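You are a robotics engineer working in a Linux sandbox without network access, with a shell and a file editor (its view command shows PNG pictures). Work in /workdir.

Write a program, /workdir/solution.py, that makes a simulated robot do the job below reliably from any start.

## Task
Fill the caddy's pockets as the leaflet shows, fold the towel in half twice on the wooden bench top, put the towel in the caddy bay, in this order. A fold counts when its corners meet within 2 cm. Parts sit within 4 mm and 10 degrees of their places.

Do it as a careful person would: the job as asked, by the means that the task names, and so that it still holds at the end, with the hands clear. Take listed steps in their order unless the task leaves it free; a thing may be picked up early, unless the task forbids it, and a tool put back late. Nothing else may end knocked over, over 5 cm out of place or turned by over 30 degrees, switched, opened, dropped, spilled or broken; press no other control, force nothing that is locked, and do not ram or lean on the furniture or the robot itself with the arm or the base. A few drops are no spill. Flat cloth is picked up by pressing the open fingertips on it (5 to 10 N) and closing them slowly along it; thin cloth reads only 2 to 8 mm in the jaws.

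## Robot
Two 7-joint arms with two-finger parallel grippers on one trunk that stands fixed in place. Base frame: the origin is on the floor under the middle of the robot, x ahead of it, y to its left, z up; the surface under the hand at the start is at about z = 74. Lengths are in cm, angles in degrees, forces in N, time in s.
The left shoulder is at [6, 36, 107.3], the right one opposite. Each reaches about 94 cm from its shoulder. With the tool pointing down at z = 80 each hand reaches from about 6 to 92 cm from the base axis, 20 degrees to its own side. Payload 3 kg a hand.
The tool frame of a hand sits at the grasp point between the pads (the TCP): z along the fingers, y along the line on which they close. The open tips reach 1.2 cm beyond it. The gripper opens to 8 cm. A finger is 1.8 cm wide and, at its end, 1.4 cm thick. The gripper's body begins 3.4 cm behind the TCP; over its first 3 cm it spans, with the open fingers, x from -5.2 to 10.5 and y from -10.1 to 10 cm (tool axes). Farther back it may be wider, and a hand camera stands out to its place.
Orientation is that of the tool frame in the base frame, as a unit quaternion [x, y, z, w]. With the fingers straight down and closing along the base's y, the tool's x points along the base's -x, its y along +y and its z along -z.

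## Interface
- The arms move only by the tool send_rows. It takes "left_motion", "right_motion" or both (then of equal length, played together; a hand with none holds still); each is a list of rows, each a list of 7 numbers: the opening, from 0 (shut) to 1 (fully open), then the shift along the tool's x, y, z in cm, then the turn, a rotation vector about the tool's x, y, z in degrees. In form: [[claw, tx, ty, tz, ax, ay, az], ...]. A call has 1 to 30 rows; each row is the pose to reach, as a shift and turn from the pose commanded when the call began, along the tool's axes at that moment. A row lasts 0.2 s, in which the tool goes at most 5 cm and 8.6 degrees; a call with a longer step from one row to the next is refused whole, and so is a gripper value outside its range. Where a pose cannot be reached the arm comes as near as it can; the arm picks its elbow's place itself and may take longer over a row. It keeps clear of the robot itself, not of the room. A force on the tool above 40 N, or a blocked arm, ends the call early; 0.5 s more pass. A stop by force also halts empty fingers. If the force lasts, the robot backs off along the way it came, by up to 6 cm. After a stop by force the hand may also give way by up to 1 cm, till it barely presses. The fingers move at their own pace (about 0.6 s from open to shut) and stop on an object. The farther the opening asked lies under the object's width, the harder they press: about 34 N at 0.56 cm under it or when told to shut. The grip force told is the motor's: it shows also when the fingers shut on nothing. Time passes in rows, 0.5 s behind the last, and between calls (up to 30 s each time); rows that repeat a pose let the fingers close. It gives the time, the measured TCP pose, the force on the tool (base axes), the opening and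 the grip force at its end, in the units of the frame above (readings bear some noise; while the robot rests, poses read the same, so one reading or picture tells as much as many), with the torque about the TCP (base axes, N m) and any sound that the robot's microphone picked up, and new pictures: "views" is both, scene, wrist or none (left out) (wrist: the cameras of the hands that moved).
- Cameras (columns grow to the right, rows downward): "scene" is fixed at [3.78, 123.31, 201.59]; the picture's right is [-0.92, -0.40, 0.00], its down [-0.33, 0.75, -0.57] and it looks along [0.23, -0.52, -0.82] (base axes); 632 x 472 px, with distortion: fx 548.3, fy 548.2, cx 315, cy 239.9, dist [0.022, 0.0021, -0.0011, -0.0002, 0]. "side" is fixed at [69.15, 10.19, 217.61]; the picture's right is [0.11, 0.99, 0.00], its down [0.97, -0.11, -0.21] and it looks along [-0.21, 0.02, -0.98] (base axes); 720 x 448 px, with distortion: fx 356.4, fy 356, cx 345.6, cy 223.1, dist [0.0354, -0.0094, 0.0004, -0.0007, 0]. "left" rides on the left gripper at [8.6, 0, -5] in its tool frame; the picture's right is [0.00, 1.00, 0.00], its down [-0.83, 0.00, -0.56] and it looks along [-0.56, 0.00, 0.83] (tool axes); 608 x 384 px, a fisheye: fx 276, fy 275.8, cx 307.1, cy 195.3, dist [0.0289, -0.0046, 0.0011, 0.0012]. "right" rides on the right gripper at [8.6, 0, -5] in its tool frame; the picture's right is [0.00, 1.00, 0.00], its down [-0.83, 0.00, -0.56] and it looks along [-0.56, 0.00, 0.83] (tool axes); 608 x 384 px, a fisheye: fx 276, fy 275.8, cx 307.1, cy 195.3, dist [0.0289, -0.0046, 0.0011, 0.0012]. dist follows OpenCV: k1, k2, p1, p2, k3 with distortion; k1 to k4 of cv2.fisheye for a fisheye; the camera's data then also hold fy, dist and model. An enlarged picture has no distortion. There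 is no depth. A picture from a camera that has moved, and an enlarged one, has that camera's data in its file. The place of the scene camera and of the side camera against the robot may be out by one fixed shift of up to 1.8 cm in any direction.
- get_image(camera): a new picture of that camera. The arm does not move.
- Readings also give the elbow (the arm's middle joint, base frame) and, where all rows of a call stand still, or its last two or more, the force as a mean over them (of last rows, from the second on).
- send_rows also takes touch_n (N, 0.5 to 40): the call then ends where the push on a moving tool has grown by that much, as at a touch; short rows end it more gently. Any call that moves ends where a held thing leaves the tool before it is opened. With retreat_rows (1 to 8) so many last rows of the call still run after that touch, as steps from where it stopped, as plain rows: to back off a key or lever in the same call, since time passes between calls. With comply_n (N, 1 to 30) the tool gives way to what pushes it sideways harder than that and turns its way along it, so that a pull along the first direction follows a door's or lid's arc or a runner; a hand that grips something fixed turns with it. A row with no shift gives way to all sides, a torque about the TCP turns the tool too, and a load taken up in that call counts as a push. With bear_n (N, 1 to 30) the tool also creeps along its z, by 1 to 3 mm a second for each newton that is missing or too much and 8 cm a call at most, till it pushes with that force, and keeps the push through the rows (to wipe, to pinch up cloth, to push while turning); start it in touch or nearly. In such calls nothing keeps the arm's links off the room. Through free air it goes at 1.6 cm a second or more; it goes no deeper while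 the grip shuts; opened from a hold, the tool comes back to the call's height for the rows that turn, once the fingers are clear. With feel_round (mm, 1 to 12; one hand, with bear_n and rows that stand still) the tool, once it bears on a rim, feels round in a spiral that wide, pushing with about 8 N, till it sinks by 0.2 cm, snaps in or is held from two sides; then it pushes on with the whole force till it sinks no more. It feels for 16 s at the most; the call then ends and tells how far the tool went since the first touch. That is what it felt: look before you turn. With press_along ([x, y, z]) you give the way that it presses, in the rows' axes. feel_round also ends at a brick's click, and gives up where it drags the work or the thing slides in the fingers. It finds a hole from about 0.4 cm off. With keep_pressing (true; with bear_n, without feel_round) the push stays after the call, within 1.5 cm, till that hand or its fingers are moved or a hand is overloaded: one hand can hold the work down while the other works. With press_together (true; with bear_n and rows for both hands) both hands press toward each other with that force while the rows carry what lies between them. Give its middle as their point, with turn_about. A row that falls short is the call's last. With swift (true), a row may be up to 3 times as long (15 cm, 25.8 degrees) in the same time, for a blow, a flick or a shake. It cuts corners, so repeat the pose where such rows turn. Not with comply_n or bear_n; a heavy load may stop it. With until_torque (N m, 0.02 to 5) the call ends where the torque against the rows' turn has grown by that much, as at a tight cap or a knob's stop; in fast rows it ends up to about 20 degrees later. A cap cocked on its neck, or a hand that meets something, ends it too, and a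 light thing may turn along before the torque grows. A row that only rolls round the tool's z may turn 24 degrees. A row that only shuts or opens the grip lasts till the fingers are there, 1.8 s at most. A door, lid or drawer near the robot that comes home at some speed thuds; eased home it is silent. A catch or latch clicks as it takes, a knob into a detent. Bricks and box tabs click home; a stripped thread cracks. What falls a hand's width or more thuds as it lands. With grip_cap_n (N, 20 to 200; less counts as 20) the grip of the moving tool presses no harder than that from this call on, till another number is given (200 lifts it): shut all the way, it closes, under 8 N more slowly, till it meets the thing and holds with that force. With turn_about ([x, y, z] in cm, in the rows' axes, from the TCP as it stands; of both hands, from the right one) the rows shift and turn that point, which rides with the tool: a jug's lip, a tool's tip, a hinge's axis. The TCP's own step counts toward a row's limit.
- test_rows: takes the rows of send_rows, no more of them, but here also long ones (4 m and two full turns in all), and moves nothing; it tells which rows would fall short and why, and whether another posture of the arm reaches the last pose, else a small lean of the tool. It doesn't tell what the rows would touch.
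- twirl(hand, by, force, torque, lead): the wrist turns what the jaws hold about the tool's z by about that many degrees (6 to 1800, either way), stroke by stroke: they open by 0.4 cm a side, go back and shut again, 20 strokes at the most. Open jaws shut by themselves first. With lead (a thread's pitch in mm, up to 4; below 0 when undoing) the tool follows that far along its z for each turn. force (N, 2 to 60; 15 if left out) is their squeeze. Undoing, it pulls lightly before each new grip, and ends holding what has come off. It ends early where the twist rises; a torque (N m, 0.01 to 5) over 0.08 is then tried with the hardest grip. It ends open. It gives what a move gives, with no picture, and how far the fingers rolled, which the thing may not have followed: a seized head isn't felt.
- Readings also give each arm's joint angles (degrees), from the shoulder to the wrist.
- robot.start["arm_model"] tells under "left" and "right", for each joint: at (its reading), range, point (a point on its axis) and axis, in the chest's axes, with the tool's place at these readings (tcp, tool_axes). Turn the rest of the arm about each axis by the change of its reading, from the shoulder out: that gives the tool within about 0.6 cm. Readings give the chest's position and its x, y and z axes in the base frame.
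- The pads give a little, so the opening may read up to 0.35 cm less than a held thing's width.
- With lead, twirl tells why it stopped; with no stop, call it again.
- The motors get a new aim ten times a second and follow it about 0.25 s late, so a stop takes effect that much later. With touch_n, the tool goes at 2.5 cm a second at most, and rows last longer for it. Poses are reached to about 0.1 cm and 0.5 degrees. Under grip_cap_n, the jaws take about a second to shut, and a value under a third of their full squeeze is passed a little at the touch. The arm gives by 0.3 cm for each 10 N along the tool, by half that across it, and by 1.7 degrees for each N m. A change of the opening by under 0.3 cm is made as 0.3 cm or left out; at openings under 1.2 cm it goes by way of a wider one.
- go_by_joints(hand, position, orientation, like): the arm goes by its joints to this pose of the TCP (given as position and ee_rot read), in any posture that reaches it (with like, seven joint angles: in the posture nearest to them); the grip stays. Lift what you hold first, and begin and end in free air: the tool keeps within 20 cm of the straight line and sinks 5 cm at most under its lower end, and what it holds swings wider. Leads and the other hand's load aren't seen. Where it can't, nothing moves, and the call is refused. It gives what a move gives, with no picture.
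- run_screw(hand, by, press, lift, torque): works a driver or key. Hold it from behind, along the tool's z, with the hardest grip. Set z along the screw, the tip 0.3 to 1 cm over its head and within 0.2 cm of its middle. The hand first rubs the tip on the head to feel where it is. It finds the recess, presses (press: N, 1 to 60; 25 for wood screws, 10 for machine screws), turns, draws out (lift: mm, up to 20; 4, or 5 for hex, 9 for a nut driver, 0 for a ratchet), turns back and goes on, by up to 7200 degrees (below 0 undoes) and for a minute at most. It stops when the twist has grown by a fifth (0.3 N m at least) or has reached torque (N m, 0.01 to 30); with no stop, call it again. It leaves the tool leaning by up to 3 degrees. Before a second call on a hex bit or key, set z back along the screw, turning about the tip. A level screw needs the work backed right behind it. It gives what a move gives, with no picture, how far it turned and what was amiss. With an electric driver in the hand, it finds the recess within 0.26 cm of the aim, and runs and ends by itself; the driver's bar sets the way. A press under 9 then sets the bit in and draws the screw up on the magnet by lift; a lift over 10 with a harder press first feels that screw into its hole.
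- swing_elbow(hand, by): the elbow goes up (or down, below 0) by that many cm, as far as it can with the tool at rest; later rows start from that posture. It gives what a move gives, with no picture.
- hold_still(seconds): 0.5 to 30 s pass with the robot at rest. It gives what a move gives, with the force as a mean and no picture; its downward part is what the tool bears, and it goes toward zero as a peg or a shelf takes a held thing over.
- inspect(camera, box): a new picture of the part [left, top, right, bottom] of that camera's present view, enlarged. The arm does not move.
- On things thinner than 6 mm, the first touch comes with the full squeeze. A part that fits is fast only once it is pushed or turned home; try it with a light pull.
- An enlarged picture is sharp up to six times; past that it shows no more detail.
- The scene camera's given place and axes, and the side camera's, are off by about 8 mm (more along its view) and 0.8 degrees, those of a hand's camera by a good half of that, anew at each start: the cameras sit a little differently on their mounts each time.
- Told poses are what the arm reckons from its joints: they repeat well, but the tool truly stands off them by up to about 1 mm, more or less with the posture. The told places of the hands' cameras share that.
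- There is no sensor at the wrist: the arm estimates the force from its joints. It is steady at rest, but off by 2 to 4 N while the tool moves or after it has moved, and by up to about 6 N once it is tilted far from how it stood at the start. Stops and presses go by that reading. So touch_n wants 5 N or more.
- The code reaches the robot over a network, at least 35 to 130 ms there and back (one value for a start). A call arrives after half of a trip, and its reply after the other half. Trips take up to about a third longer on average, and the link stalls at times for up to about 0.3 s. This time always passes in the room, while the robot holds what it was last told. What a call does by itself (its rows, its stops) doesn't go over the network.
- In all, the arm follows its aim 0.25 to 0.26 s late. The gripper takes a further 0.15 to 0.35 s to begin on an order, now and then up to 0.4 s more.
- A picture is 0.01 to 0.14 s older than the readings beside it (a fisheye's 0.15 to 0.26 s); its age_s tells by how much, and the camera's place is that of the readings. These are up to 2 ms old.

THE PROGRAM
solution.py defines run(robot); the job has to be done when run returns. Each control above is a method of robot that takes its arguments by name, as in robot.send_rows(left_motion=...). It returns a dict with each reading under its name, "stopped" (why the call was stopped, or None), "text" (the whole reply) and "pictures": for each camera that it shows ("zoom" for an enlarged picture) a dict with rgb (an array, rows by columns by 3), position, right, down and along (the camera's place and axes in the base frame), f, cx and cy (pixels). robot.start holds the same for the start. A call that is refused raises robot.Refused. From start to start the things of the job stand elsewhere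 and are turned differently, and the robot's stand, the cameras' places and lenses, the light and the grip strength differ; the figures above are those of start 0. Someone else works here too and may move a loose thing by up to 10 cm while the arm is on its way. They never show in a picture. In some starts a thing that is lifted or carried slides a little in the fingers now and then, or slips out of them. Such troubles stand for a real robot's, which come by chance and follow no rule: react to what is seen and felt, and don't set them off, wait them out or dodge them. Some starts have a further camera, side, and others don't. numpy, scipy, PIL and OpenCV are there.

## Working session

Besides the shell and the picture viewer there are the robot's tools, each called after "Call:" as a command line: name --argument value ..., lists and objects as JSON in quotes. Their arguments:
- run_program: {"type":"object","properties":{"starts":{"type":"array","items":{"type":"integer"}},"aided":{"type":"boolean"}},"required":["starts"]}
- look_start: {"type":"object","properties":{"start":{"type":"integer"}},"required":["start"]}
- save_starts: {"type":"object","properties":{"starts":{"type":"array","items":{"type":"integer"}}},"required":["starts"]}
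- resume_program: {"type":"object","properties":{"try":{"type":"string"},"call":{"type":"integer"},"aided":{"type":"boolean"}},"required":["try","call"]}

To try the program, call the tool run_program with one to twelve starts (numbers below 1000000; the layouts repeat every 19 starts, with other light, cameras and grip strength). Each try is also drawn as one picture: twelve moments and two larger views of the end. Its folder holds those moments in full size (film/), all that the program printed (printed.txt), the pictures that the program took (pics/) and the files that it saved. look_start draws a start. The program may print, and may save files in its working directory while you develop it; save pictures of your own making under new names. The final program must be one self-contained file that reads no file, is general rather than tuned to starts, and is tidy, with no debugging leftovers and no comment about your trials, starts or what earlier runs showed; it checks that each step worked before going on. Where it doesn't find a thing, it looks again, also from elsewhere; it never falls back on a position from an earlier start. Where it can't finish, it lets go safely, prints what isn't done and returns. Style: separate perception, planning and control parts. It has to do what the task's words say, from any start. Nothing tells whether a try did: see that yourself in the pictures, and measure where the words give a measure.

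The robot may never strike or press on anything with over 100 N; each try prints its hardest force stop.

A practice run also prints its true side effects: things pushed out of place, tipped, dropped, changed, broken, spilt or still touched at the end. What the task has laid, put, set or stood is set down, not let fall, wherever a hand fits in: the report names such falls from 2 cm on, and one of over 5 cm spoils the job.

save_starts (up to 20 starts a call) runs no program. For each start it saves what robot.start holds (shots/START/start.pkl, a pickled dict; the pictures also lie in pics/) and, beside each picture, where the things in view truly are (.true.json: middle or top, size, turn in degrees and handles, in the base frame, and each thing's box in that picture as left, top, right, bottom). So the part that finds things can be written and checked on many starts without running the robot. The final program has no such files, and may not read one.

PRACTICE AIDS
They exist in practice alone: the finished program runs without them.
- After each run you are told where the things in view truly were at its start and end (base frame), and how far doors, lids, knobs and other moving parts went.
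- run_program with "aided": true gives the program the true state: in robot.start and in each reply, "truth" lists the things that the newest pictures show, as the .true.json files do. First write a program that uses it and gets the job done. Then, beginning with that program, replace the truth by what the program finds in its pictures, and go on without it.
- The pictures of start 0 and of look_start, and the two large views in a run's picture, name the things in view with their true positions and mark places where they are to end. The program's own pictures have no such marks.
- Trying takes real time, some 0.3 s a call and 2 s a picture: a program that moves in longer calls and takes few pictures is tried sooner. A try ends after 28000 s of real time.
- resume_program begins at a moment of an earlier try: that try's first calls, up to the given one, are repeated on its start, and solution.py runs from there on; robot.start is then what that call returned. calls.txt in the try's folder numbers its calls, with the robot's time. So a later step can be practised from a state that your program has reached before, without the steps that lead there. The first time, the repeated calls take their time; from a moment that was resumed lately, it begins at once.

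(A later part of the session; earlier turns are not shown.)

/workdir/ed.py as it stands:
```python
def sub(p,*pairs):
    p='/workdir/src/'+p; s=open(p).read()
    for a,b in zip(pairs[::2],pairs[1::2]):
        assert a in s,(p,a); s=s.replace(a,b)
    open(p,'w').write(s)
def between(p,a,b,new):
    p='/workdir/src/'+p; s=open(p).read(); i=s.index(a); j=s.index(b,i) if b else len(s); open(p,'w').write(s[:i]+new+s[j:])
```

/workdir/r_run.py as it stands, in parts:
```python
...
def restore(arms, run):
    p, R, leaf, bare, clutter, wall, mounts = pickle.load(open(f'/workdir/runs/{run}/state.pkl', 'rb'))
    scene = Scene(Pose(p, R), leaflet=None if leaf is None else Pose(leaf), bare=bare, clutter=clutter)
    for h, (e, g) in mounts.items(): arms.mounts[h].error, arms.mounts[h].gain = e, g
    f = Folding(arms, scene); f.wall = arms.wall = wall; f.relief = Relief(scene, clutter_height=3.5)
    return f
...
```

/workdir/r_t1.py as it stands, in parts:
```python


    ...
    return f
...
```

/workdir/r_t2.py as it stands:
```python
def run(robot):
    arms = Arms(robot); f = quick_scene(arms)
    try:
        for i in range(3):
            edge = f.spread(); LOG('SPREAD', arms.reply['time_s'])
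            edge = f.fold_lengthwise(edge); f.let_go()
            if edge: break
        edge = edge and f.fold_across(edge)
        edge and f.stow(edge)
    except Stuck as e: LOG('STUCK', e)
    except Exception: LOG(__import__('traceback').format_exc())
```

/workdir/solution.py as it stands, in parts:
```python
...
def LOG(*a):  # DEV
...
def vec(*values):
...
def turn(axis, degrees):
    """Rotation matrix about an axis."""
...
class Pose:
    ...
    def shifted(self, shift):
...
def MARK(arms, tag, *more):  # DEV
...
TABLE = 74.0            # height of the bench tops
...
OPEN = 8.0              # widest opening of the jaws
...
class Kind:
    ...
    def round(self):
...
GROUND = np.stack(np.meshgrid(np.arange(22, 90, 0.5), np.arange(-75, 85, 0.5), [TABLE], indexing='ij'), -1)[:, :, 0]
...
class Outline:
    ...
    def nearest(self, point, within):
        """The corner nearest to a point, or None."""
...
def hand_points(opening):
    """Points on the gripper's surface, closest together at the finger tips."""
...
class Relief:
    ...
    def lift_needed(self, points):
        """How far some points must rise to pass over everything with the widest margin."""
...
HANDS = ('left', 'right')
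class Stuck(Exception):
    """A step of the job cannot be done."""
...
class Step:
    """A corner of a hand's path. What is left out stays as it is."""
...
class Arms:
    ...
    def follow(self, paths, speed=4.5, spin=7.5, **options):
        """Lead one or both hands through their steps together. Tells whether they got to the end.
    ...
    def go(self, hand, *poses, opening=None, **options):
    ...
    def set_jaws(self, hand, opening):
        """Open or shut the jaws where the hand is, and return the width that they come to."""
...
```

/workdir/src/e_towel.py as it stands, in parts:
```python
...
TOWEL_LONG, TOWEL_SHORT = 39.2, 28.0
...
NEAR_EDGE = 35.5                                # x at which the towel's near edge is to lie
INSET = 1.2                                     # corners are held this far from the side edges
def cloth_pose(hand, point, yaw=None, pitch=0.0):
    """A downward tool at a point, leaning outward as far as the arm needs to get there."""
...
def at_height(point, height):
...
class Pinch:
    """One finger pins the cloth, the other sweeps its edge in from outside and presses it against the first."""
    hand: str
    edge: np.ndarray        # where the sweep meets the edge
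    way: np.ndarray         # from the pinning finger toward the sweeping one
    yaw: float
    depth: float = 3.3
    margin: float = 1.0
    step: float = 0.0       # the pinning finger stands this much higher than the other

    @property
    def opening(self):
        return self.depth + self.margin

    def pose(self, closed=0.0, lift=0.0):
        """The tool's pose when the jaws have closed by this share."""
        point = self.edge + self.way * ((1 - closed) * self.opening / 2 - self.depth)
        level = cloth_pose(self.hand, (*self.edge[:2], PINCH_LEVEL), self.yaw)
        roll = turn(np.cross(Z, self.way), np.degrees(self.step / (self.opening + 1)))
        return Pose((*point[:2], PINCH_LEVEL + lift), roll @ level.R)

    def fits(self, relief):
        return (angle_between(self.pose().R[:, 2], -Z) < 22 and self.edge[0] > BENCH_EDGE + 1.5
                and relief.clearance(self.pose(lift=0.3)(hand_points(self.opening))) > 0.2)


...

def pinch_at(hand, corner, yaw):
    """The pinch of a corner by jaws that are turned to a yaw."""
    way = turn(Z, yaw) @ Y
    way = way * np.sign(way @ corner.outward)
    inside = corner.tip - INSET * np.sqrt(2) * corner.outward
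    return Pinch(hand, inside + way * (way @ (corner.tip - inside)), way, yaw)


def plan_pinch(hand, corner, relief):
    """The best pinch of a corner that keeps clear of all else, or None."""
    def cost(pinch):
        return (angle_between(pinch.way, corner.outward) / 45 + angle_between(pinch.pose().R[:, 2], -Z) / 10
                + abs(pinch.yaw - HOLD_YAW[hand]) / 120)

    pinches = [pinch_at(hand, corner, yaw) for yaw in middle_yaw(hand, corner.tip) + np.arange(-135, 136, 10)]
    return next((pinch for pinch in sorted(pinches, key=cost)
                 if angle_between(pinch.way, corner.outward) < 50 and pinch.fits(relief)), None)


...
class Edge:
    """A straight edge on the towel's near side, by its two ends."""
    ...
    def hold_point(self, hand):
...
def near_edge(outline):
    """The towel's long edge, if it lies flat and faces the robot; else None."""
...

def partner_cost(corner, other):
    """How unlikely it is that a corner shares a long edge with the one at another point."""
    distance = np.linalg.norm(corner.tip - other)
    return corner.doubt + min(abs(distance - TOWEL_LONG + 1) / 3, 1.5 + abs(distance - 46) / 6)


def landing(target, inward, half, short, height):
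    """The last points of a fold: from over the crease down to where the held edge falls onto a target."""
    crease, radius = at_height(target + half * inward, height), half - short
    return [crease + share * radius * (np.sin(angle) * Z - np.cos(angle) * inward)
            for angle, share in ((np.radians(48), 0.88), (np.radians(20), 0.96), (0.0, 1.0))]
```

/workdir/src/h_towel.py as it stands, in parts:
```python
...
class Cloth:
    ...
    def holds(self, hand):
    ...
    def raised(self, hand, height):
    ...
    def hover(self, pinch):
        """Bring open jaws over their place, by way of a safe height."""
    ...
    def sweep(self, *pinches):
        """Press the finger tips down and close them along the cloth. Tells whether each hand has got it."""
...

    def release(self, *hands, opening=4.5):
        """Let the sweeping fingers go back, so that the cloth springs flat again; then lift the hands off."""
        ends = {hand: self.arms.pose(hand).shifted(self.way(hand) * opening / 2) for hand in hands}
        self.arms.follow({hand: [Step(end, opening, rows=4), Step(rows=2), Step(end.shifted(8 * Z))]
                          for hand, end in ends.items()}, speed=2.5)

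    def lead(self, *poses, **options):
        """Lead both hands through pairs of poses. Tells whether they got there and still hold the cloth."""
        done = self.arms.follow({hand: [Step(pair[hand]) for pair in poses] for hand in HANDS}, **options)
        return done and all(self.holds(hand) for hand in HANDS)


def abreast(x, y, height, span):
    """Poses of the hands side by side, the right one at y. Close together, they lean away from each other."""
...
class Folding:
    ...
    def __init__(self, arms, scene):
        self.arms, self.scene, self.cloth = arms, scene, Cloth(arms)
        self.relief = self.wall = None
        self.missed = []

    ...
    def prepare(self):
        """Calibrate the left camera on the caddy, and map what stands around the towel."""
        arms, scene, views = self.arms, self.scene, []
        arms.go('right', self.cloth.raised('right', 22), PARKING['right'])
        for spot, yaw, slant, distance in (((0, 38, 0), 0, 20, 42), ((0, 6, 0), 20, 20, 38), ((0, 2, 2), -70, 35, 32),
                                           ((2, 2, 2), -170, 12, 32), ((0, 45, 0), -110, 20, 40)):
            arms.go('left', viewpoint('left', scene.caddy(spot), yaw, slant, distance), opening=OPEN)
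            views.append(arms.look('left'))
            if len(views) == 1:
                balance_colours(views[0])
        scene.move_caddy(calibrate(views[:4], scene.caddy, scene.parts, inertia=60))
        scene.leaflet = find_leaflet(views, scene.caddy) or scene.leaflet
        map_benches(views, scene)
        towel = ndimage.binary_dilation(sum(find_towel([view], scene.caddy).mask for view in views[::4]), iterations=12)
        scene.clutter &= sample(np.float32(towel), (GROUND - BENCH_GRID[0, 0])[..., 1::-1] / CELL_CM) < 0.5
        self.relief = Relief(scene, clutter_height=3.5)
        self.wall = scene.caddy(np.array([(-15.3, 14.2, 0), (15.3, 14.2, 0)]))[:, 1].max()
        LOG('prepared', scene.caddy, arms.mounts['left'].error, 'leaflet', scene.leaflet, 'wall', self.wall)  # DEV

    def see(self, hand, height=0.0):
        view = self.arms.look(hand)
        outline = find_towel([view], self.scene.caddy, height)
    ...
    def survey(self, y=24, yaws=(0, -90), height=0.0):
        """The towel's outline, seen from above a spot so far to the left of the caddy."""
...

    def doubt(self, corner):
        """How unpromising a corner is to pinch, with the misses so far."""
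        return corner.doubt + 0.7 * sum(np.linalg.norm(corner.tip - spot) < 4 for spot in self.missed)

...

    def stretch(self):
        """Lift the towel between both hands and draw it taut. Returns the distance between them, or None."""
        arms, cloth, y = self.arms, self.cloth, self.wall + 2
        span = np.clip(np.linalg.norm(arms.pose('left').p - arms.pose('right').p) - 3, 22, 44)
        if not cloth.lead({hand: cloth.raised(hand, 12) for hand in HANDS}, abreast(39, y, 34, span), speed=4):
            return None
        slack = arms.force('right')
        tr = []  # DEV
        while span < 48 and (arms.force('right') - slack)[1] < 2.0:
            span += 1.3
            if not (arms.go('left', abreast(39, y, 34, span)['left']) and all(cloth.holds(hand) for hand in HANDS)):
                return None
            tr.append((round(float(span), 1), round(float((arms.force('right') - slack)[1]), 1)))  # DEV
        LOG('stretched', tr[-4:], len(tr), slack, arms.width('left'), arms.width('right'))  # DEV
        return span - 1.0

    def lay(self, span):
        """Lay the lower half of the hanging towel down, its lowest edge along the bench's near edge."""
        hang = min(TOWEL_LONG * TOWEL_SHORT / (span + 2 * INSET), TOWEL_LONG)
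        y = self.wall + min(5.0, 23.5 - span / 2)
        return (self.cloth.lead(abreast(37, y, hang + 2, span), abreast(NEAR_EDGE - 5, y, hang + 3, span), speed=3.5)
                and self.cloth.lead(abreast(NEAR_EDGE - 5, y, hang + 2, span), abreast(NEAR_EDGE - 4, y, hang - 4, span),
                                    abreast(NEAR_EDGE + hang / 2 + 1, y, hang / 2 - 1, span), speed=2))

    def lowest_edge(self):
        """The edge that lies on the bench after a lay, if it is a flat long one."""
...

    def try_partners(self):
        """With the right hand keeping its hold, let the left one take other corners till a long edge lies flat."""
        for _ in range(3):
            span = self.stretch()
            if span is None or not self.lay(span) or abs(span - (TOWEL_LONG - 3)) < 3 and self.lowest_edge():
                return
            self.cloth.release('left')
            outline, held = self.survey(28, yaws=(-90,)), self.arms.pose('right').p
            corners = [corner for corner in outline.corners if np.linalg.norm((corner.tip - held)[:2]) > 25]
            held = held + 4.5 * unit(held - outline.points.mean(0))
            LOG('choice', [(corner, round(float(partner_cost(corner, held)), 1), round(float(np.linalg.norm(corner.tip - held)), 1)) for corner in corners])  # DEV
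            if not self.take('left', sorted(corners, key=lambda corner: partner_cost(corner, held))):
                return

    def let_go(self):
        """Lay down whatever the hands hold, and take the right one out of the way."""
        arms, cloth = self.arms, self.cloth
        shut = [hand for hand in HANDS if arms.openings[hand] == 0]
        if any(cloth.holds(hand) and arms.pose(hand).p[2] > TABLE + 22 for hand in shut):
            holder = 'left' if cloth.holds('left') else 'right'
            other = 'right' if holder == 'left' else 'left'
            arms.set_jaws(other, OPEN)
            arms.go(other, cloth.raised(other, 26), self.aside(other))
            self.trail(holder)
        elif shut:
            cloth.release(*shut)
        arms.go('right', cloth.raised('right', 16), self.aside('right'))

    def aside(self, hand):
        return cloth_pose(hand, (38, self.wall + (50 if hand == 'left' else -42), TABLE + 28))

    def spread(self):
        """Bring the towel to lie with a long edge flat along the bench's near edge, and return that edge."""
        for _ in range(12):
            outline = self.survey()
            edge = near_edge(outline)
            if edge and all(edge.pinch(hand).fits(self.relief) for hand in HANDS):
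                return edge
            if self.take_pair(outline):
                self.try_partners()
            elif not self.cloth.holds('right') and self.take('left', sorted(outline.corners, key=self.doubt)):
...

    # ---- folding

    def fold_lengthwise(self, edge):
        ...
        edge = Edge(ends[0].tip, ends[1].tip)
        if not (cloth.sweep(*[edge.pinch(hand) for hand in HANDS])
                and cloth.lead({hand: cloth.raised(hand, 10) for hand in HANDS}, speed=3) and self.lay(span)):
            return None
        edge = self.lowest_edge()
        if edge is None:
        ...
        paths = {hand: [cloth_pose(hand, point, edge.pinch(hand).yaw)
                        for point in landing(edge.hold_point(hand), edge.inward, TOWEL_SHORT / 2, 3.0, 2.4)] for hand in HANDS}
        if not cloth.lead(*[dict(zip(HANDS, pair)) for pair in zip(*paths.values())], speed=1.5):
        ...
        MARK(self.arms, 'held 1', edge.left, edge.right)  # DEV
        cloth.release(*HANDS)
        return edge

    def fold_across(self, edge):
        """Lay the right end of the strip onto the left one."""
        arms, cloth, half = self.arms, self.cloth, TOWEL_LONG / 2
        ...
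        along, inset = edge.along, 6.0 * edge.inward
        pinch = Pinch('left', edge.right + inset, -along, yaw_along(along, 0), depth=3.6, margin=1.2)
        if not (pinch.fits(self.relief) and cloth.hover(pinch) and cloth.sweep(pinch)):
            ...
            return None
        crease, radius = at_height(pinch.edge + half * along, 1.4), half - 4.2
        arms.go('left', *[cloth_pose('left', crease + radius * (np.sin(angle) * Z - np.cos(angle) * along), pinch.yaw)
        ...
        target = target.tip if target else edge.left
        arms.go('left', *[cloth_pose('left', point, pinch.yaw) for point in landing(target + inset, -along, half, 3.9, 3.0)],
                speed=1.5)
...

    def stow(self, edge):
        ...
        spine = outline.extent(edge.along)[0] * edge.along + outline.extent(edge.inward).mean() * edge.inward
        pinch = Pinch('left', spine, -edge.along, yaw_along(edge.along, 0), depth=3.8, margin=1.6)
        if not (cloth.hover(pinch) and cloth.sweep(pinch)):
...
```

View /workdir/v/m.png

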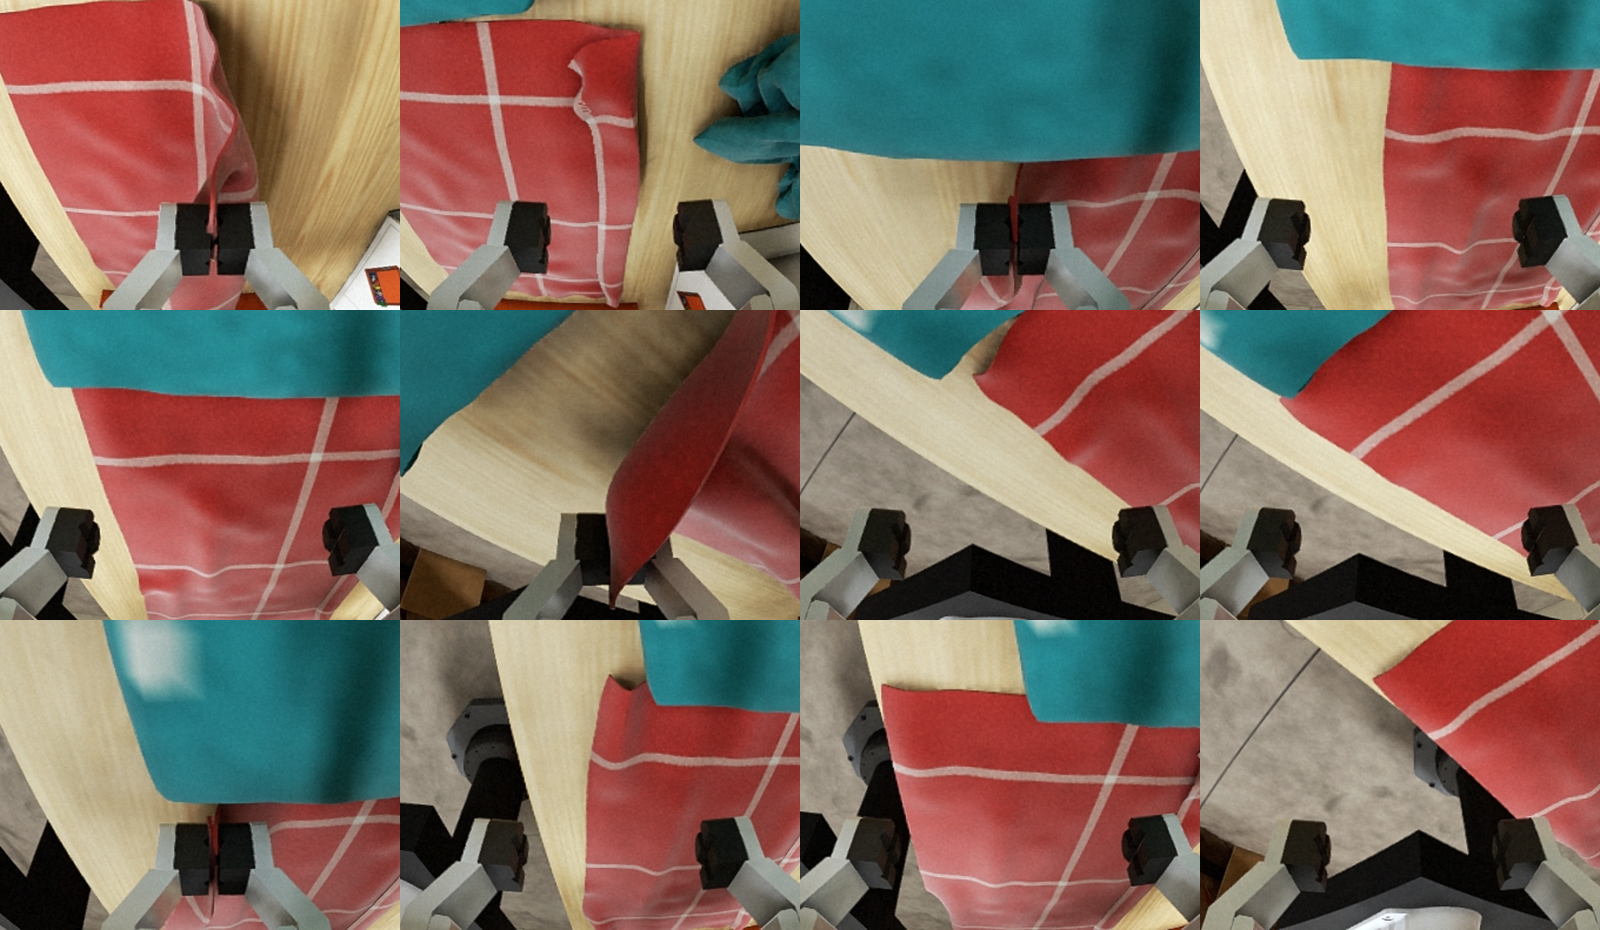

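```bash
cd /workdir; python - <<'E'
from ed import *
sub('e_towel.py','depth: float = 3.3','depth: float = 4.8','step: float = 0.0 ','step: float = 0.15',
 "def pinch_at(hand, corner, yaw):","def pinch_at(hand, corner, yaw, step):",
 "way, yaw)\n\n\ndef plan_pinch(hand, corner, relief):","way, yaw, step=step)\n\n\ndef plan_pinch(hand, corner, relief, step=0.2):",
 "pinch_at(hand, corner, yaw) for","pinch_at(hand, corner, yaw, step) for")
between('e_towel.py','def partner_cost','def landing','''def partner_cost(corner, held):
    """How unlikely it is that a corner shares a long edge with the one that is held at a point."""
    distance = np.linalg.norm(corner.tip - held) + 3.5
    return min(abs(distance - TOWEL_LONG) / 3, 1.8 + abs(distance - 47) / 6)


''')
sub('h_towel.py','''    def lead(self''','''    def smooth(self, *edges):
        """Stroke the cloth flat toward some edges, each given as a pinch, by pressing shut fingers on it and parting them."""
        def pose(edge, inside, lift=0.0):
            return replace(edge, depth=inside, step=0.0).pose(closed=1, lift=lift)

        if (self.arms.follow({e.hand: [Step(pose(e, 7.2, 6), 0.3), Step(pose(e, 7.2, 1.8))] for e in edges}, speed=3)
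                and self.arms.follow({e.hand: [Step(pose(e, 7.2, 0.2))] for e in edges}, speed=0.6)):
            self.arms.follow({e.hand: [Step(rows=2), Step(pose(e, 6.6, 0.2), OPEN, rows=8), Step()] for e in edges}, bear_n=4)
        self.arms.follow({e.hand: [Step(self.raised(e.hand, 10))] for e in edges}, speed=3)

    def lead(self''','def release(self, *hands, opening=4.5):','def release(self, *hands, opening=5.5):',
'''        self.wall = scene.caddy(np.array([(-15.3, 14.2, 0), (15.3, 14.2, 0)]))[:, 1].max()
''','''        self.wall = scene.caddy(np.array([(-15.3, 14.2, 0), (15.3, 14.2, 0)]))[:, 1].max()
        beyond = GROUND[scene.clutter & (abs(GROUND[..., 0] - 43) < 8) & (GROUND[..., 1] > self.wall + 30)]
        self.right_end = np.clip(beyond[:, 1].min(initial=np.inf) - TOWEL_LONG - 0.8, self.wall + 3.2, self.wall + 4.5)
        LOG('shirts', beyond[:, 1].min(initial=np.inf) - self.wall)  # DEV
''','self.relief = self.wall = None','self.relief = self.wall = self.right_end = None','clutter_height=3.5','clutter_height=4.2')
between('h_towel.py','    def doubt(self, corner):','    def stretch(self):','''    def misses(self, point):
        return sum(np.linalg.norm(point - spot) < 4 for spot in self.missed)

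    def doubt(self, corner):
        """How unpromising a corner is to pinch, with the misses so far."""
        return corner.doubt + 0.8 * self.misses(corner.tip)

    def take(self, hand, corners):
        """Pinch the first of some corners that the hand can get at."""
        for corner in corners:
            step = 0.6 if self.misses(corner.tip) % 2 else 0.2
            pinch = plan_pinch(hand, corner, self.relief, step)
            if pinch and self.cloth.hover(pinch):
                closer = self.see(hand).nearest(corner.tip, 2.5)
                if (self.cloth.sweep(closer and plan_pinch(hand, closer, self.relief, step) or pinch)
                        and self.arms.go(hand, self.cloth.raised(hand, 7), speed=2) and self.cloth.holds(hand)):
                    return True
                self.missed.append(corner.tip)
                self.cloth.release(hand)
                return False
        return False

    def hand_over(self):
        """Trail the towel from the left hand, so that the right one can take the corner that hangs lowest."""
        arms, cloth = self.arms, self.cloth
        spot, way = vec(39, self.wall + 6, TABLE), turn(Z, 78) @ X

        def along(distance, height):
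            return cloth_pose('left', at_height(spot + distance * way, height), -70)

        distance = 25
        if not (arms.go('left', cloth.raised('left', 14), along(12, 44), along(-15, 49), speed=3.5)
                and arms.follow({'left': [Step(rows=3), Step(along(5, 29)), Step(along(distance, 10))],
                                 'right': [Step(), Step(), Step(cloth_pose('right', (38, self.wall - 5, 98), 90, -10), OPEN)]},
                                speed=2.5)):
            return False
        self.missed = []
        while distance < 47 and cloth.holds('left'):
            outline = self.see('right')
            tips = [corner for corner in outline.corners if corner.doubt < 1.0 and plan_pinch('right', corner, self.relief)
                    and np.linalg.norm((corner.tip - arms.pose('left').p)[:2]) > 27]
            if tips:
                return self.take('right', sorted(tips, key=self.doubt))
            rear = outline.points[:, 1].min(initial=np.inf) - self.wall
            if rear > 16:
                break
            distance += 3.5
            arms.go('left', along(distance, 10), speed=1.5)
        return False

''')
between('h_towel.py','    def lay(self, span):','    def lowest_edge','''    def lay(self, span, height):
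        """Lay the hanging towel down, its lowest edge along the bench's near edge, till the hands are at a height."""
        hang = min(TOWEL_LONG * TOWEL_SHORT / (span + 2 * INSET), TOWEL_LONG) - 4.5
        y = self.right_end + (TOWEL_LONG - span) / 2
        end = {hand: pose.shifted(Z * max(self.relief.lift_needed(pose(hand_points(0))), 0))
               for hand, pose in abreast(NEAR_EDGE + hang + 3.5 - height, y, height, span).items()}
        return (self.cloth.lead(abreast(37, y, hang + 6, span), abreast(NEAR_EDGE - 5, y, hang + 7, span), speed=3.5)
                and self.cloth.lead(abreast(NEAR_EDGE - 5, y, hang + 6, span), abreast(NEAR_EDGE - 4, y, hang, span), end, speed=2))

''')
between('h_towel.py','    def try_partners(self):','    # ---- folding','''    def try_partners(self):
        """With the right hand keeping its hold, let the left one take other corners till a long edge lies flat."""
        for _ in range(4):
            span = self.stretch()
            if span is None or not self.lay(span, 6):
                return
            self.cloth.release('left')
            outline, held = self.survey(28, yaws=(-90,)), self.arms.pose('right').p
            if near_edge(outline):
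                return
            corners = [corner for corner in outline.corners if np.linalg.norm((corner.tip - held)[:2]) > 26]
            LOG('choice', [(corner, round(float(corner.doubt + partner_cost(corner, held)), 1), round(float(np.linalg.norm(corner.tip - held)), 1)) for corner in corners])  # DEV
            if not self.take('left', sorted(corners, key=lambda corner: corner.doubt + partner_cost(corner, held))):
                return

    def let_go(self):
        """Lay down whatever the hands hold, and take the right one out of the way."""
        arms, cloth = self.arms, self.cloth
        shut = [hand for hand in HANDS if arms.openings[hand] == 0]
        holder = next((hand for hand in shut if cloth.holds(hand)), None)
        if holder and arms.pose(holder).p[2] > TABLE + 20:
            other = 'right' if holder == 'left' else 'left'
            arms.set_jaws(other, OPEN)
            arms.go(other, cloth.raised(other, 26), self.aside(other))
            arms.go(holder, cloth_pose(holder, (44, self.wall + 9, TABLE + 38)), speed=3)
            arms.go(holder, cloth_pose(holder, (50, self.wall + 36, 80) if holder == 'left' else (39, self.wall + 6, 82)), speed=2.5)
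            shut = [holder]
        elif holder == 'left' and arms.pose('left').p[1] > self.wall + 44:
            arms.go('left', cloth_pose('left', (52, self.wall + 38, 82)), speed=2.5)
        if shut:
            cloth.release(*shut)
        arms.go('right', cloth.raised('right', 16), self.aside('right'))

    def aside(self, hand):
        return cloth_pose(hand, (38, self.wall + (50 if hand == 'left' else -46), TABLE + 28))

    def spread(self):
        """Bring the towel to lie with a long edge flat along the bench's near edge, and return that edge."""
        for _ in range(10):
            outline = self.survey()
            edge = near_edge(outline)
            if edge and all(edge.pinch(hand).fits(self.relief) and self.misses(edge.hold_point(hand)) < 2 for hand in HANDS):
                return edge
            LOG('no edge', edge)  # DEV
            if self.take('left', sorted(outline.corners, key=self.doubt)) and self.hand_over():
                self.try_partners()
            self.let_go()
        raise Stuck('the towel could not be spread out')

''')
sub('h_towel.py','''        if not (cloth.sweep(*[edge.pinch(hand) for hand in HANDS])
                and cloth.lead({hand: cloth.raised(hand, 10) for hand in HANDS}, speed=3) and self.lay(span)):
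            return None
''','''        if not cloth.sweep(*[edge.pinch(hand) for hand in HANDS]):
            self.missed.append(edge.left)
            return None
        if not (cloth.lead({hand: cloth.raised(hand, 10) for hand in HANDS}, speed=3) and self.lay(span, 12)):
            return None
''','TOWEL_SHORT / 2, 3.0, 2.4)','TOWEL_SHORT / 2, 4.8, 2.4)',
'''        cloth.release(*HANDS)
        return edge
''','''        cloth.release(*HANDS)
        MARK(self.arms, 'released 1')  # DEV
        cloth.smooth(*[edge.pinch(hand) for hand in HANDS])
        return edge
''','depth=3.6, margin=1.2)','margin=0.8, step=0.3)','half - 4.2','half - 5.2','half, 3.9, 3.0)','half, 4.6, 3.0)',
'''        cloth.release('left')
        return Edge(target''','''        cloth.release('left')
        MARK(self.arms, 'released 2')  # DEV
        cloth.smooth(Pinch('left', target + inset - along, along, pinch.yaw))
        return Edge(target''','depth=3.8, margin=1.6)','margin=1.6, step=0.5)')
E
sed -i 's/clutter_height=3.5)/clutter_height=4.2); f.right_end = wall + 3.6/' r_t1.py; sed -i 's/for i in range(3):/for i in range(4):/' r_t2.py
cat r_t1.py r_t2.py > r_run.py; python build.py r_run.py; python -m pyflakes solution.py 2>/dev/null | head
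```

```text
2228 lines
```

Call:
run_program --starts '[0,1,4,9,10,14]' --aided true

```text
start 0: the program ran to its end; ended at 703 s after 372 calls; force stops 2, the hardest at 40 N; side effects: none; picture: runs/038_start0/film.png
truly, at the start (base frame, cm): spare servo middle [42.7, -13.2, 77.2], turned -90.0 degrees; grease pot middle [53.1, -10.1, 77.6], turned -118.0 degrees; fuse case middle [38.1, -13.2, 77.3], turned -90.0 degrees; spare motor middle [47.7, -13.2, 78.5], turned -90.0 degrees; purple cell middle [62.9, -11.0, 78.6], turned -90.0 degrees; purple cell middle [62.9, -15.4, 78.6], turned -90.0 degrees; battery pack middle [54.4, -23.1, 75.0], turned -175.0 degrees; towel middle [50.5, 39.5, 76.1], its own corners [[55.9, 37.6, 74.1], [53.2, 50.4, 75.6], [51.2, 48.2, 74.1], [39.9, 30.4, 74.1]], 25% lying open; wooden bench top top [67.5, 37.0, 74.0], turned 90.0 degrees; caddy bay top [50.5, 13.0, 74.6], turned -90.0 degrees; processor module middle [57.1, -52.8, 76.4], turned -90.0 degrees; cube relay middle [62.7, -57.3, 76.9], turned -90.0 degrees; cube relay middle [62.7, -51.1, 76.9], turned -90.0 degrees; module board middle [65.5, -57.3, 75.0], turned -90.0 degrees; driver module middle [68.3, -57.3, 76.6], turned -90.0 degrees; driver module middle [68.3, -51.3, 76.6], turned -90.0 degrees
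truly, at the end (base frame, cm): spare servo middle [42.7, -13.2, 77.2], turned -90.0 degrees; grease pot middle [53.1, -10.1, 77.6], turned -118.0 degrees; fuse case middle [38.1, -13.2, 77.3], turned -90.0 degrees; spare motor middle [47.7, -13.2, 78.5], turned -90.0 degrees; purple cell middle [62.9, -11.0, 78.6], turned -90.0 degrees; purple cell middle [62.9, -15.4, 78.6], turned -90.0 degrees; battery pack middle [54.4, -23.1, 75.0], turned -175.0 degrees; towel middle [41.9, 50.3, 75.7], its own corners [[45.5, 51.0, 74.3], [37.5, 40.3, 76.9], [47.9, 59.8, 76.9], [53.0, 42.9, 75.2]], 25% lying open; wooden bench top top [67.5, 37.0, 74.0], turned 90.0 degrees; caddy bay top [50.5, 13.0, 74.6], turned -90.0 degrees; folded team t-shirt middle [48.9, 77.7, 77.1], turned -89.0 degrees; folded team t-shirt middle [49.8, 78.2, 75.0], turned -91.0 degrees; spares board middle [50.5, -13.2, 75.2], turned -90.0 degrees; team t-shirt middle [78.5, 60.8, 76.6], its own corners (two of the hem, then the upper outer ends) [[84.0, 63.1, 74.6], [81.4, 58.5, 74.2], [77.6, 64.2, 74.1], [78.6, 46.2, 74.7]], the middle of its top edge [74.5, 57.0, 74.2], 20% lying open; pit caddy middle [50.5, 9.0, 75.5], turned -90.0 degrees; processor module middle [57.1, -52.8, 76.4], turned -90.0 degrees

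start 1: the program ran to its end; ended at 676 s after 375 calls; force stops 2, the hardest at 40 N; side effects: none; picture: runs/038_start1/film.png
truly, at the start (base frame, cm): spare servo middle [42.7, -13.2, 77.2], turned -90.0 degrees; grease pot middle [53.1, -13.2, 77.6], turned -90.0 degrees; fuse case middle [33.2, -6.3, 75.1], turned 42.0 degrees; spare motor middle [47.6, -10.3, 78.5], turned -105.0 degrees; purple cell middle [62.9, -11.0, 78.6], turned -90.0 degrees; purple cell middle [62.9, -15.4, 78.6], turned -90.0 degrees; battery pack middle [58.0, -13.2, 78.7], turned -90.0 degrees; towel middle [54.8, 45.4, 75.9], its own corners [[59.0, 45.1, 74.1], [61.9, 56.2, 74.1], [54.7, 58.2, 74.1], [41.8, 39.1, 74.1]], 31% lying open; wooden bench top top [67.5, 37.0, 74.0], turned 90.0 degrees; caddy bay top [50.5, 13.0, 74.6], turned -90.0 degrees; spares board middle [50.5, -13.2, 75.2], turned -90.0 degrees; pit caddy middle [50.5, 9.0, 75.5], turned -90.0 degrees; pit kit leaflet middle [79.9, 22.0, 87.3], turned -86.0 degrees
truly, at the end (base frame, cm): spare servo middle [42.7, -13.2, 77.2], turned -90.0 degrees; grease pot middle [53.1, -13.2, 77.6], turned -90.0 degrees; fuse case middle [33.2, -6.3, 75.1], turned 42.0 degrees; spare motor middle [47.6, -10.3, 78.5], turned -105.0 degrees; purple cell middle [62.9, -11.0, 78.6], turned -90.0 degrees; purple cell middle [62.9, -15.4, 78.6], turned -90.0 degrees; battery pack middle [58.0, -13.2, 78.7], turned -90.0 degrees; towel middle [52.7, 13.2, 75.2], its own corners [[42.4, 10.2, 74.8], [44.1, 9.1, 75.0], [39.4, 12.4, 75.4], [41.8, 9.5, 74.7]], 28% lying open; wooden bench top top [67.5, 37.0, 74.0], turned 90.0 degrees; caddy bay top [50.5, 13.0, 74.6], turned -90.0 degrees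; spares board middle [50.5, -13.2, 75.2], turned -90.0 degrees; pit caddy middle [50.5, 9.0, 75.5], turned -90.0 degrees; processor module middle [57.1, -52.8, 76.4], turned -90.0 degrees; cube relay middle [62.7, -51.1, 76.9], turned -90.0 degrees

start 4: the program ran to its end; ended at 356 s after 202 calls; force stops 0; side effects: none; picture: runs/038_start4/film.png
truly, at the start (base frame, cm): spare servo middle [42.7, -13.2, 77.2], turned -90.0 degrees; grease pot middle [53.5, -16.1, 77.6], turned -141.0 degrees; fuse case middle [36.0, -17.2, 77.3], turned 131.0 degrees; spare motor middle [47.7, -13.2, 78.5], turned -90.0 degrees; purple cell middle [47.2, -21.6, 75.0], turned -176.0 degrees; purple cell middle [69.8, -12.9, 75.1], turned -91.0 degrees; battery pack middle [58.9, -16.4, 78.7], turned 81.0 degrees; towel middle [50.9, 35.7, 75.7], its own corners [[56.0, 35.6, 74.1], [56.3, 45.3, 77.2], [48.7, 45.8, 74.1], [41.6, 23.5, 74.1]], 30% lying open; wooden bench top top [67.5, 37.0, 74.0], turned 90.0 degrees; caddy bay top [50.5, 13.0, 74.6], turned -90.0 degrees; spares board middle [50.5, -13.2, 75.2], turned -90.0 degrees; pit caddy middle [50.5, 9.0, 75.5], turned -90.0 degrees; pit kit leaflet middle [80.3, 20.9, 87.3], turned -99.0 degrees
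truly, at the end (base frame, cm): spare servo middle [42.7, -13.2, 77.2], turned -90.0 degrees; grease pot middle [53.5, -16.1, 77.6], turned -141.0 degrees; fuse case middle [36.0, -17.2, 77.3], turned 131.0 degrees; spare motor middle [47.7, -13.2, 78.5], turned -90.0 degrees; purple cell middle [47.2, -21.6, 75.0], turned -176.0 degrees; purple cell middle [69.8, -12.9, 75.1], turned -91.0 degrees; battery pack middle [58.9, -16.4, 78.7], turned 81.0 degrees; towel middle [52.1, 13.7, 75.5], its own corners [[41.2, 12.1, 74.9], [40.5, 11.0, 75.1], [43.3, 6.7, 74.8], [43.2, 12.8, 77.5]], 27% lying open; wooden bench top top [67.5, 37.0, 74.0], turned 90.0 degrees; caddy bay top [50.8, 10.1, 74.6], turned -87.0 degrees; spares board middle [50.5, -13.2, 75.2], turned -90.0 degrees; pit caddy middle [51.0, 6.2, 75.5], turned -87.0 degrees; processor module middle [57.1, -52.8, 76.4], turned -90.0 degrees

start 9: the program ran to its end; ended at 510 s after 277 calls; force stops 1, the hardest at 40 N; side effects: none; picture: runs/038_start9/film.png
truly, at the start (base frame, cm): spare servo middle [42.7, -3.2, 77.2], turned -90.0 degrees; grease pot middle [53.1, -3.2, 77.6], turned -90.0 degrees; fuse case middle [38.1, -3.2, 77.3], turned -90.0 degrees; spare motor middle [47.7, -3.2, 78.5], turned -90.0 degrees; purple cell middle [54.4, 3.9, 77.5], turned 73.0 degrees; purple cell middle [49.1, -11.2, 75.0], turned -1.0 degrees; battery pack middle [68.1, -12.8, 75.0], turned -156.0 degrees; towel middle [52.2, 48.5, 76.1], its own corners [[57.4, 46.6, 74.1], [57.3, 59.9, 77.2], [48.6, 55.7, 74.1], [42.9, 38.4, 74.1]], 27% lying open; wooden bench top top [67.5, 47.0, 74.0], turned 90.0 degrees; caddy bay top [50.5, 23.0, 74.6], turned -90.0 degrees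; spares board middle [50.5, -3.2, 75.2], turned -90.0 degrees; pit caddy middle [50.5, 19.0, 75.5], turned -90.0 degrees; pit kit leaflet middle [79.4, 30.6, 87.3], turned -93.0 degrees
truly, at the end (base frame, cm): spare servo middle [42.7, -3.2, 77.2], turned -90.0 degrees; grease pot middle [53.1, -3.2, 77.6], turned -90.0 degrees; fuse case middle [38.1, -3.2, 77.3], turned -90.0 degrees; spare motor middle [47.7, -3.2, 78.5], turned -90.0 degrees; purple cell middle [54.4, 3.9, 77.5], turned 73.0 degrees; purple cell middle [49.1, -11.2, 75.0], turned -1.0 degrees; battery pack middle [68.1, -12.8, 75.0], turned -156.0 degrees; towel middle [40.5, 58.8, 74.6], its own corners [[51.3, 61.0, 74.7], [44.1, 78.0, 74.1], [42.4, 42.0, 74.2], [32.5, 38.4, 74.1]], 50% lying open; wooden bench top top [67.5, 47.0, 74.0], turned 90.0 degrees; caddy bay top [50.5, 23.0, 74.6], turned -90.0 degrees; pit caddy middle [50.5, 19.0, 75.5], turned -90.0 degrees; spares board middle [50.5, -3.2, 75.2], turned -90.0 degrees; processor module middle [57.1, -42.8, 76.4], turned -90.0 degrees

start 10: the program ran to its end; ended at 1000 s after 551 calls; force stops 2, the hardest at 40 N; side effects: none; picture: runs/038_start10/film.png
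truly, at the start (base frame, cm): spare servo middle [43.5, -20.9, 75.0], turned 11.0 degrees; grease pot middle [55.8, -21.7, 75.6], turned -1.0 degrees; fuse case middle [36.2, -15.5, 77.3], turned 76.0 degrees; spare motor middle [47.7, -13.2, 78.5], turned -90.0 degrees; purple cell middle [51.6, -6.1, 77.5], turned -112.0 degrees; purple cell middle [62.9, -15.4, 78.6], turned -90.0 degrees; battery pack middle [58.0, -13.2, 78.7], turned -90.0 degrees; towel middle [47.7, 41.5, 76.1], its own corners [[51.8, 41.7, 74.1], [51.8, 52.9, 74.1], [53.7, 45.0, 77.9], [45.4, 34.4, 75.9]], 24% lying open; wooden bench top top [67.5, 37.0, 74.0], turned 90.0 degrees; caddy bay top [50.5, 13.0, 74.6], turned -90.0 degrees; spares board middle [50.5, -13.2, 75.2], turned -90.0 degrees; pit caddy middle [50.5, 9.1, 75.5], turned -90.0 degrees
truly, at the end (base frame, cm): spare servo middle [43.5, -20.9, 75.0], turned 11.0 degrees; grease pot middle [55.8, -21.7, 75.6], turned -1.0 degrees; fuse case middle [36.2, -15.5, 77.3], turned 76.0 degrees; spare motor middle [47.7, -13.2, 78.5], turned -90.0 degrees; purple cell middle [51.6, -6.2, 77.6], turned -111.0 degrees; purple cell middle [62.9, -15.4, 78.6], turned -90.0 degrees; battery pack middle [58.0, -13.2, 78.7], turned -90.0 degrees; towel middle [38.7, 22.2, 77.1], its own corners [[38.8, 21.8, 77.2], [38.2, 16.4, 75.2], [43.5, 15.2, 75.4], [44.3, 28.4, 74.1]], 24% lying open; wooden bench top top [67.5, 37.0, 74.0], turned 90.0 degrees; caddy bay top [50.4, 12.8, 74.6], turned -89.0 degrees; pit kit leaflet middle [83.1, 22.3, 87.3], turned -98.0 degrees; pit caddy middle [50.4, 8.9, 75.5], turned -89.0 degrees; folded team t-shirt middle [48.9, 77.7, 77.1], turned -89.0 degrees; folded team t-shirt middle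 [49.8, 78.2, 75.0], turned -91.0 degrees; team t-shirt middle [78.5, 60.8, 76.6], its own corners (two of the hem, then the upper outer ends) [[84.0, 63.1, 74.6], [81.4, 58.5, 74.2], [77.6, 64.2, 74.1], [78.6, 46.2, 74.7]], the middle of its top edge [74.5, 57.0, 74.2], 20% lying open

start 14: the program ran to its end; ended at 1345 s after 796 calls; force stops 2, the hardest at 40 N; side effects: none; picture: runs/038_start14/film.png
truly, at the start (base frame, cm): spare servo middle [42.7, -23.8, 77.2], turned -91.0 degrees; grease pot middle [53.1, -23.9, 77.6], turned -91.0 degrees; fuse case middle [36.7, -25.1, 77.3], turned -69.0 degrees; spare motor middle [47.7, -23.9, 78.5], turned -91.0 degrees; purple cell middle [62.9, -21.8, 78.6], turned -91.0 degrees; purple cell middle [50.7, -16.5, 77.2], turned -118.0 degrees; battery pack middle [58.0, -24.0, 78.7], turned -91.0 degrees; towel middle [57.0, 34.0, 75.8], its own corners [[62.0, 33.4, 74.1], [65.2, 42.5, 77.4], [55.6, 47.2, 74.1], [43.9, 26.7, 74.1]], 31% lying open; wooden bench top top [67.5, 27.0, 74.0], turned 90.0 degrees; caddy bay top [50.5, 3.0, 74.6], turned -90.0 degrees; pit kit leaflet middle [84.4, 12.9, 87.3], turned -86.0 degrees; spares board middle [50.5, -23.9, 75.2], turned -91.0 degrees; pit caddy middle [50.5, -0.9, 75.5], turned -90.0 degrees; team t-shirt middle [78.5, 50.8, 76.6], its own corners (two of the hem, then the upper outer ends) [[84.0, 53.1, 74.6], [81.4, 48.5, 74.2], [77.6, 54.2, 74.1], [78.6, 36.2, 74.7]], the middle of its top edge [74.5, 47.0, 74.2], 20% lying open
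truly, at the end (base frame, cm): spare servo middle [42.7, -23.8, 77.2], turned -91.0 degrees; grease pot middle [53.1, -23.9, 77.6], turned -91.0 degrees; fuse case middle [36.7, -25.1, 77.3], turned -69.0 degrees; spare motor middle [47.7, -23.9, 78.5], turned -91.0 degrees; purple cell middle [62.9, -21.8, 78.6], turned -91.0 degrees; purple cell middle [50.7, -16.5, 77.2], turned -118.0 degrees; battery pack middle [58.0, -24.0, 78.7], turned -91.0 degrees; towel middle [58.7, 31.1, 74.5], its own corners [[60.6, 16.1, 78.3], [43.2, 26.7, 75.9], [67.0, 53.5, 74.1], [50.9, 35.1, 74.5]], 59% lying open; wooden bench top top [67.5, 27.0, 74.0], turned 90.0 degrees; caddy bay top [50.5, 3.0, 74.6], turned -90.0 degrees; team t-shirt middle [78.5, 50.8, 76.6], its own corners (two of the hem, then the upper outer ends) [[84.0, 53.1, 74.6], [81.4, 48.5, 74.2], [77.6, 54.2, 74.1], [78.6, 36.2, 74.7]], the middle of its top edge [74.5, 47.0, 74.2], 20% lying open; folded team t-shirt middle [49.2, 68.0, 77.1], turned -91.0 degrees; folded team t-shirt middle [49.9, 68.3, 75.0], turned -92.0 degrees; spares board middle [50.5, -23.9, 75.2], turned -91.0 degrees; pit caddy middle [50.5, -0.9, 75.5], turned -90.0 degrees; pit kit leaflet middle [84.4, 12.9, 87.3], turned -86.0 degrees
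```

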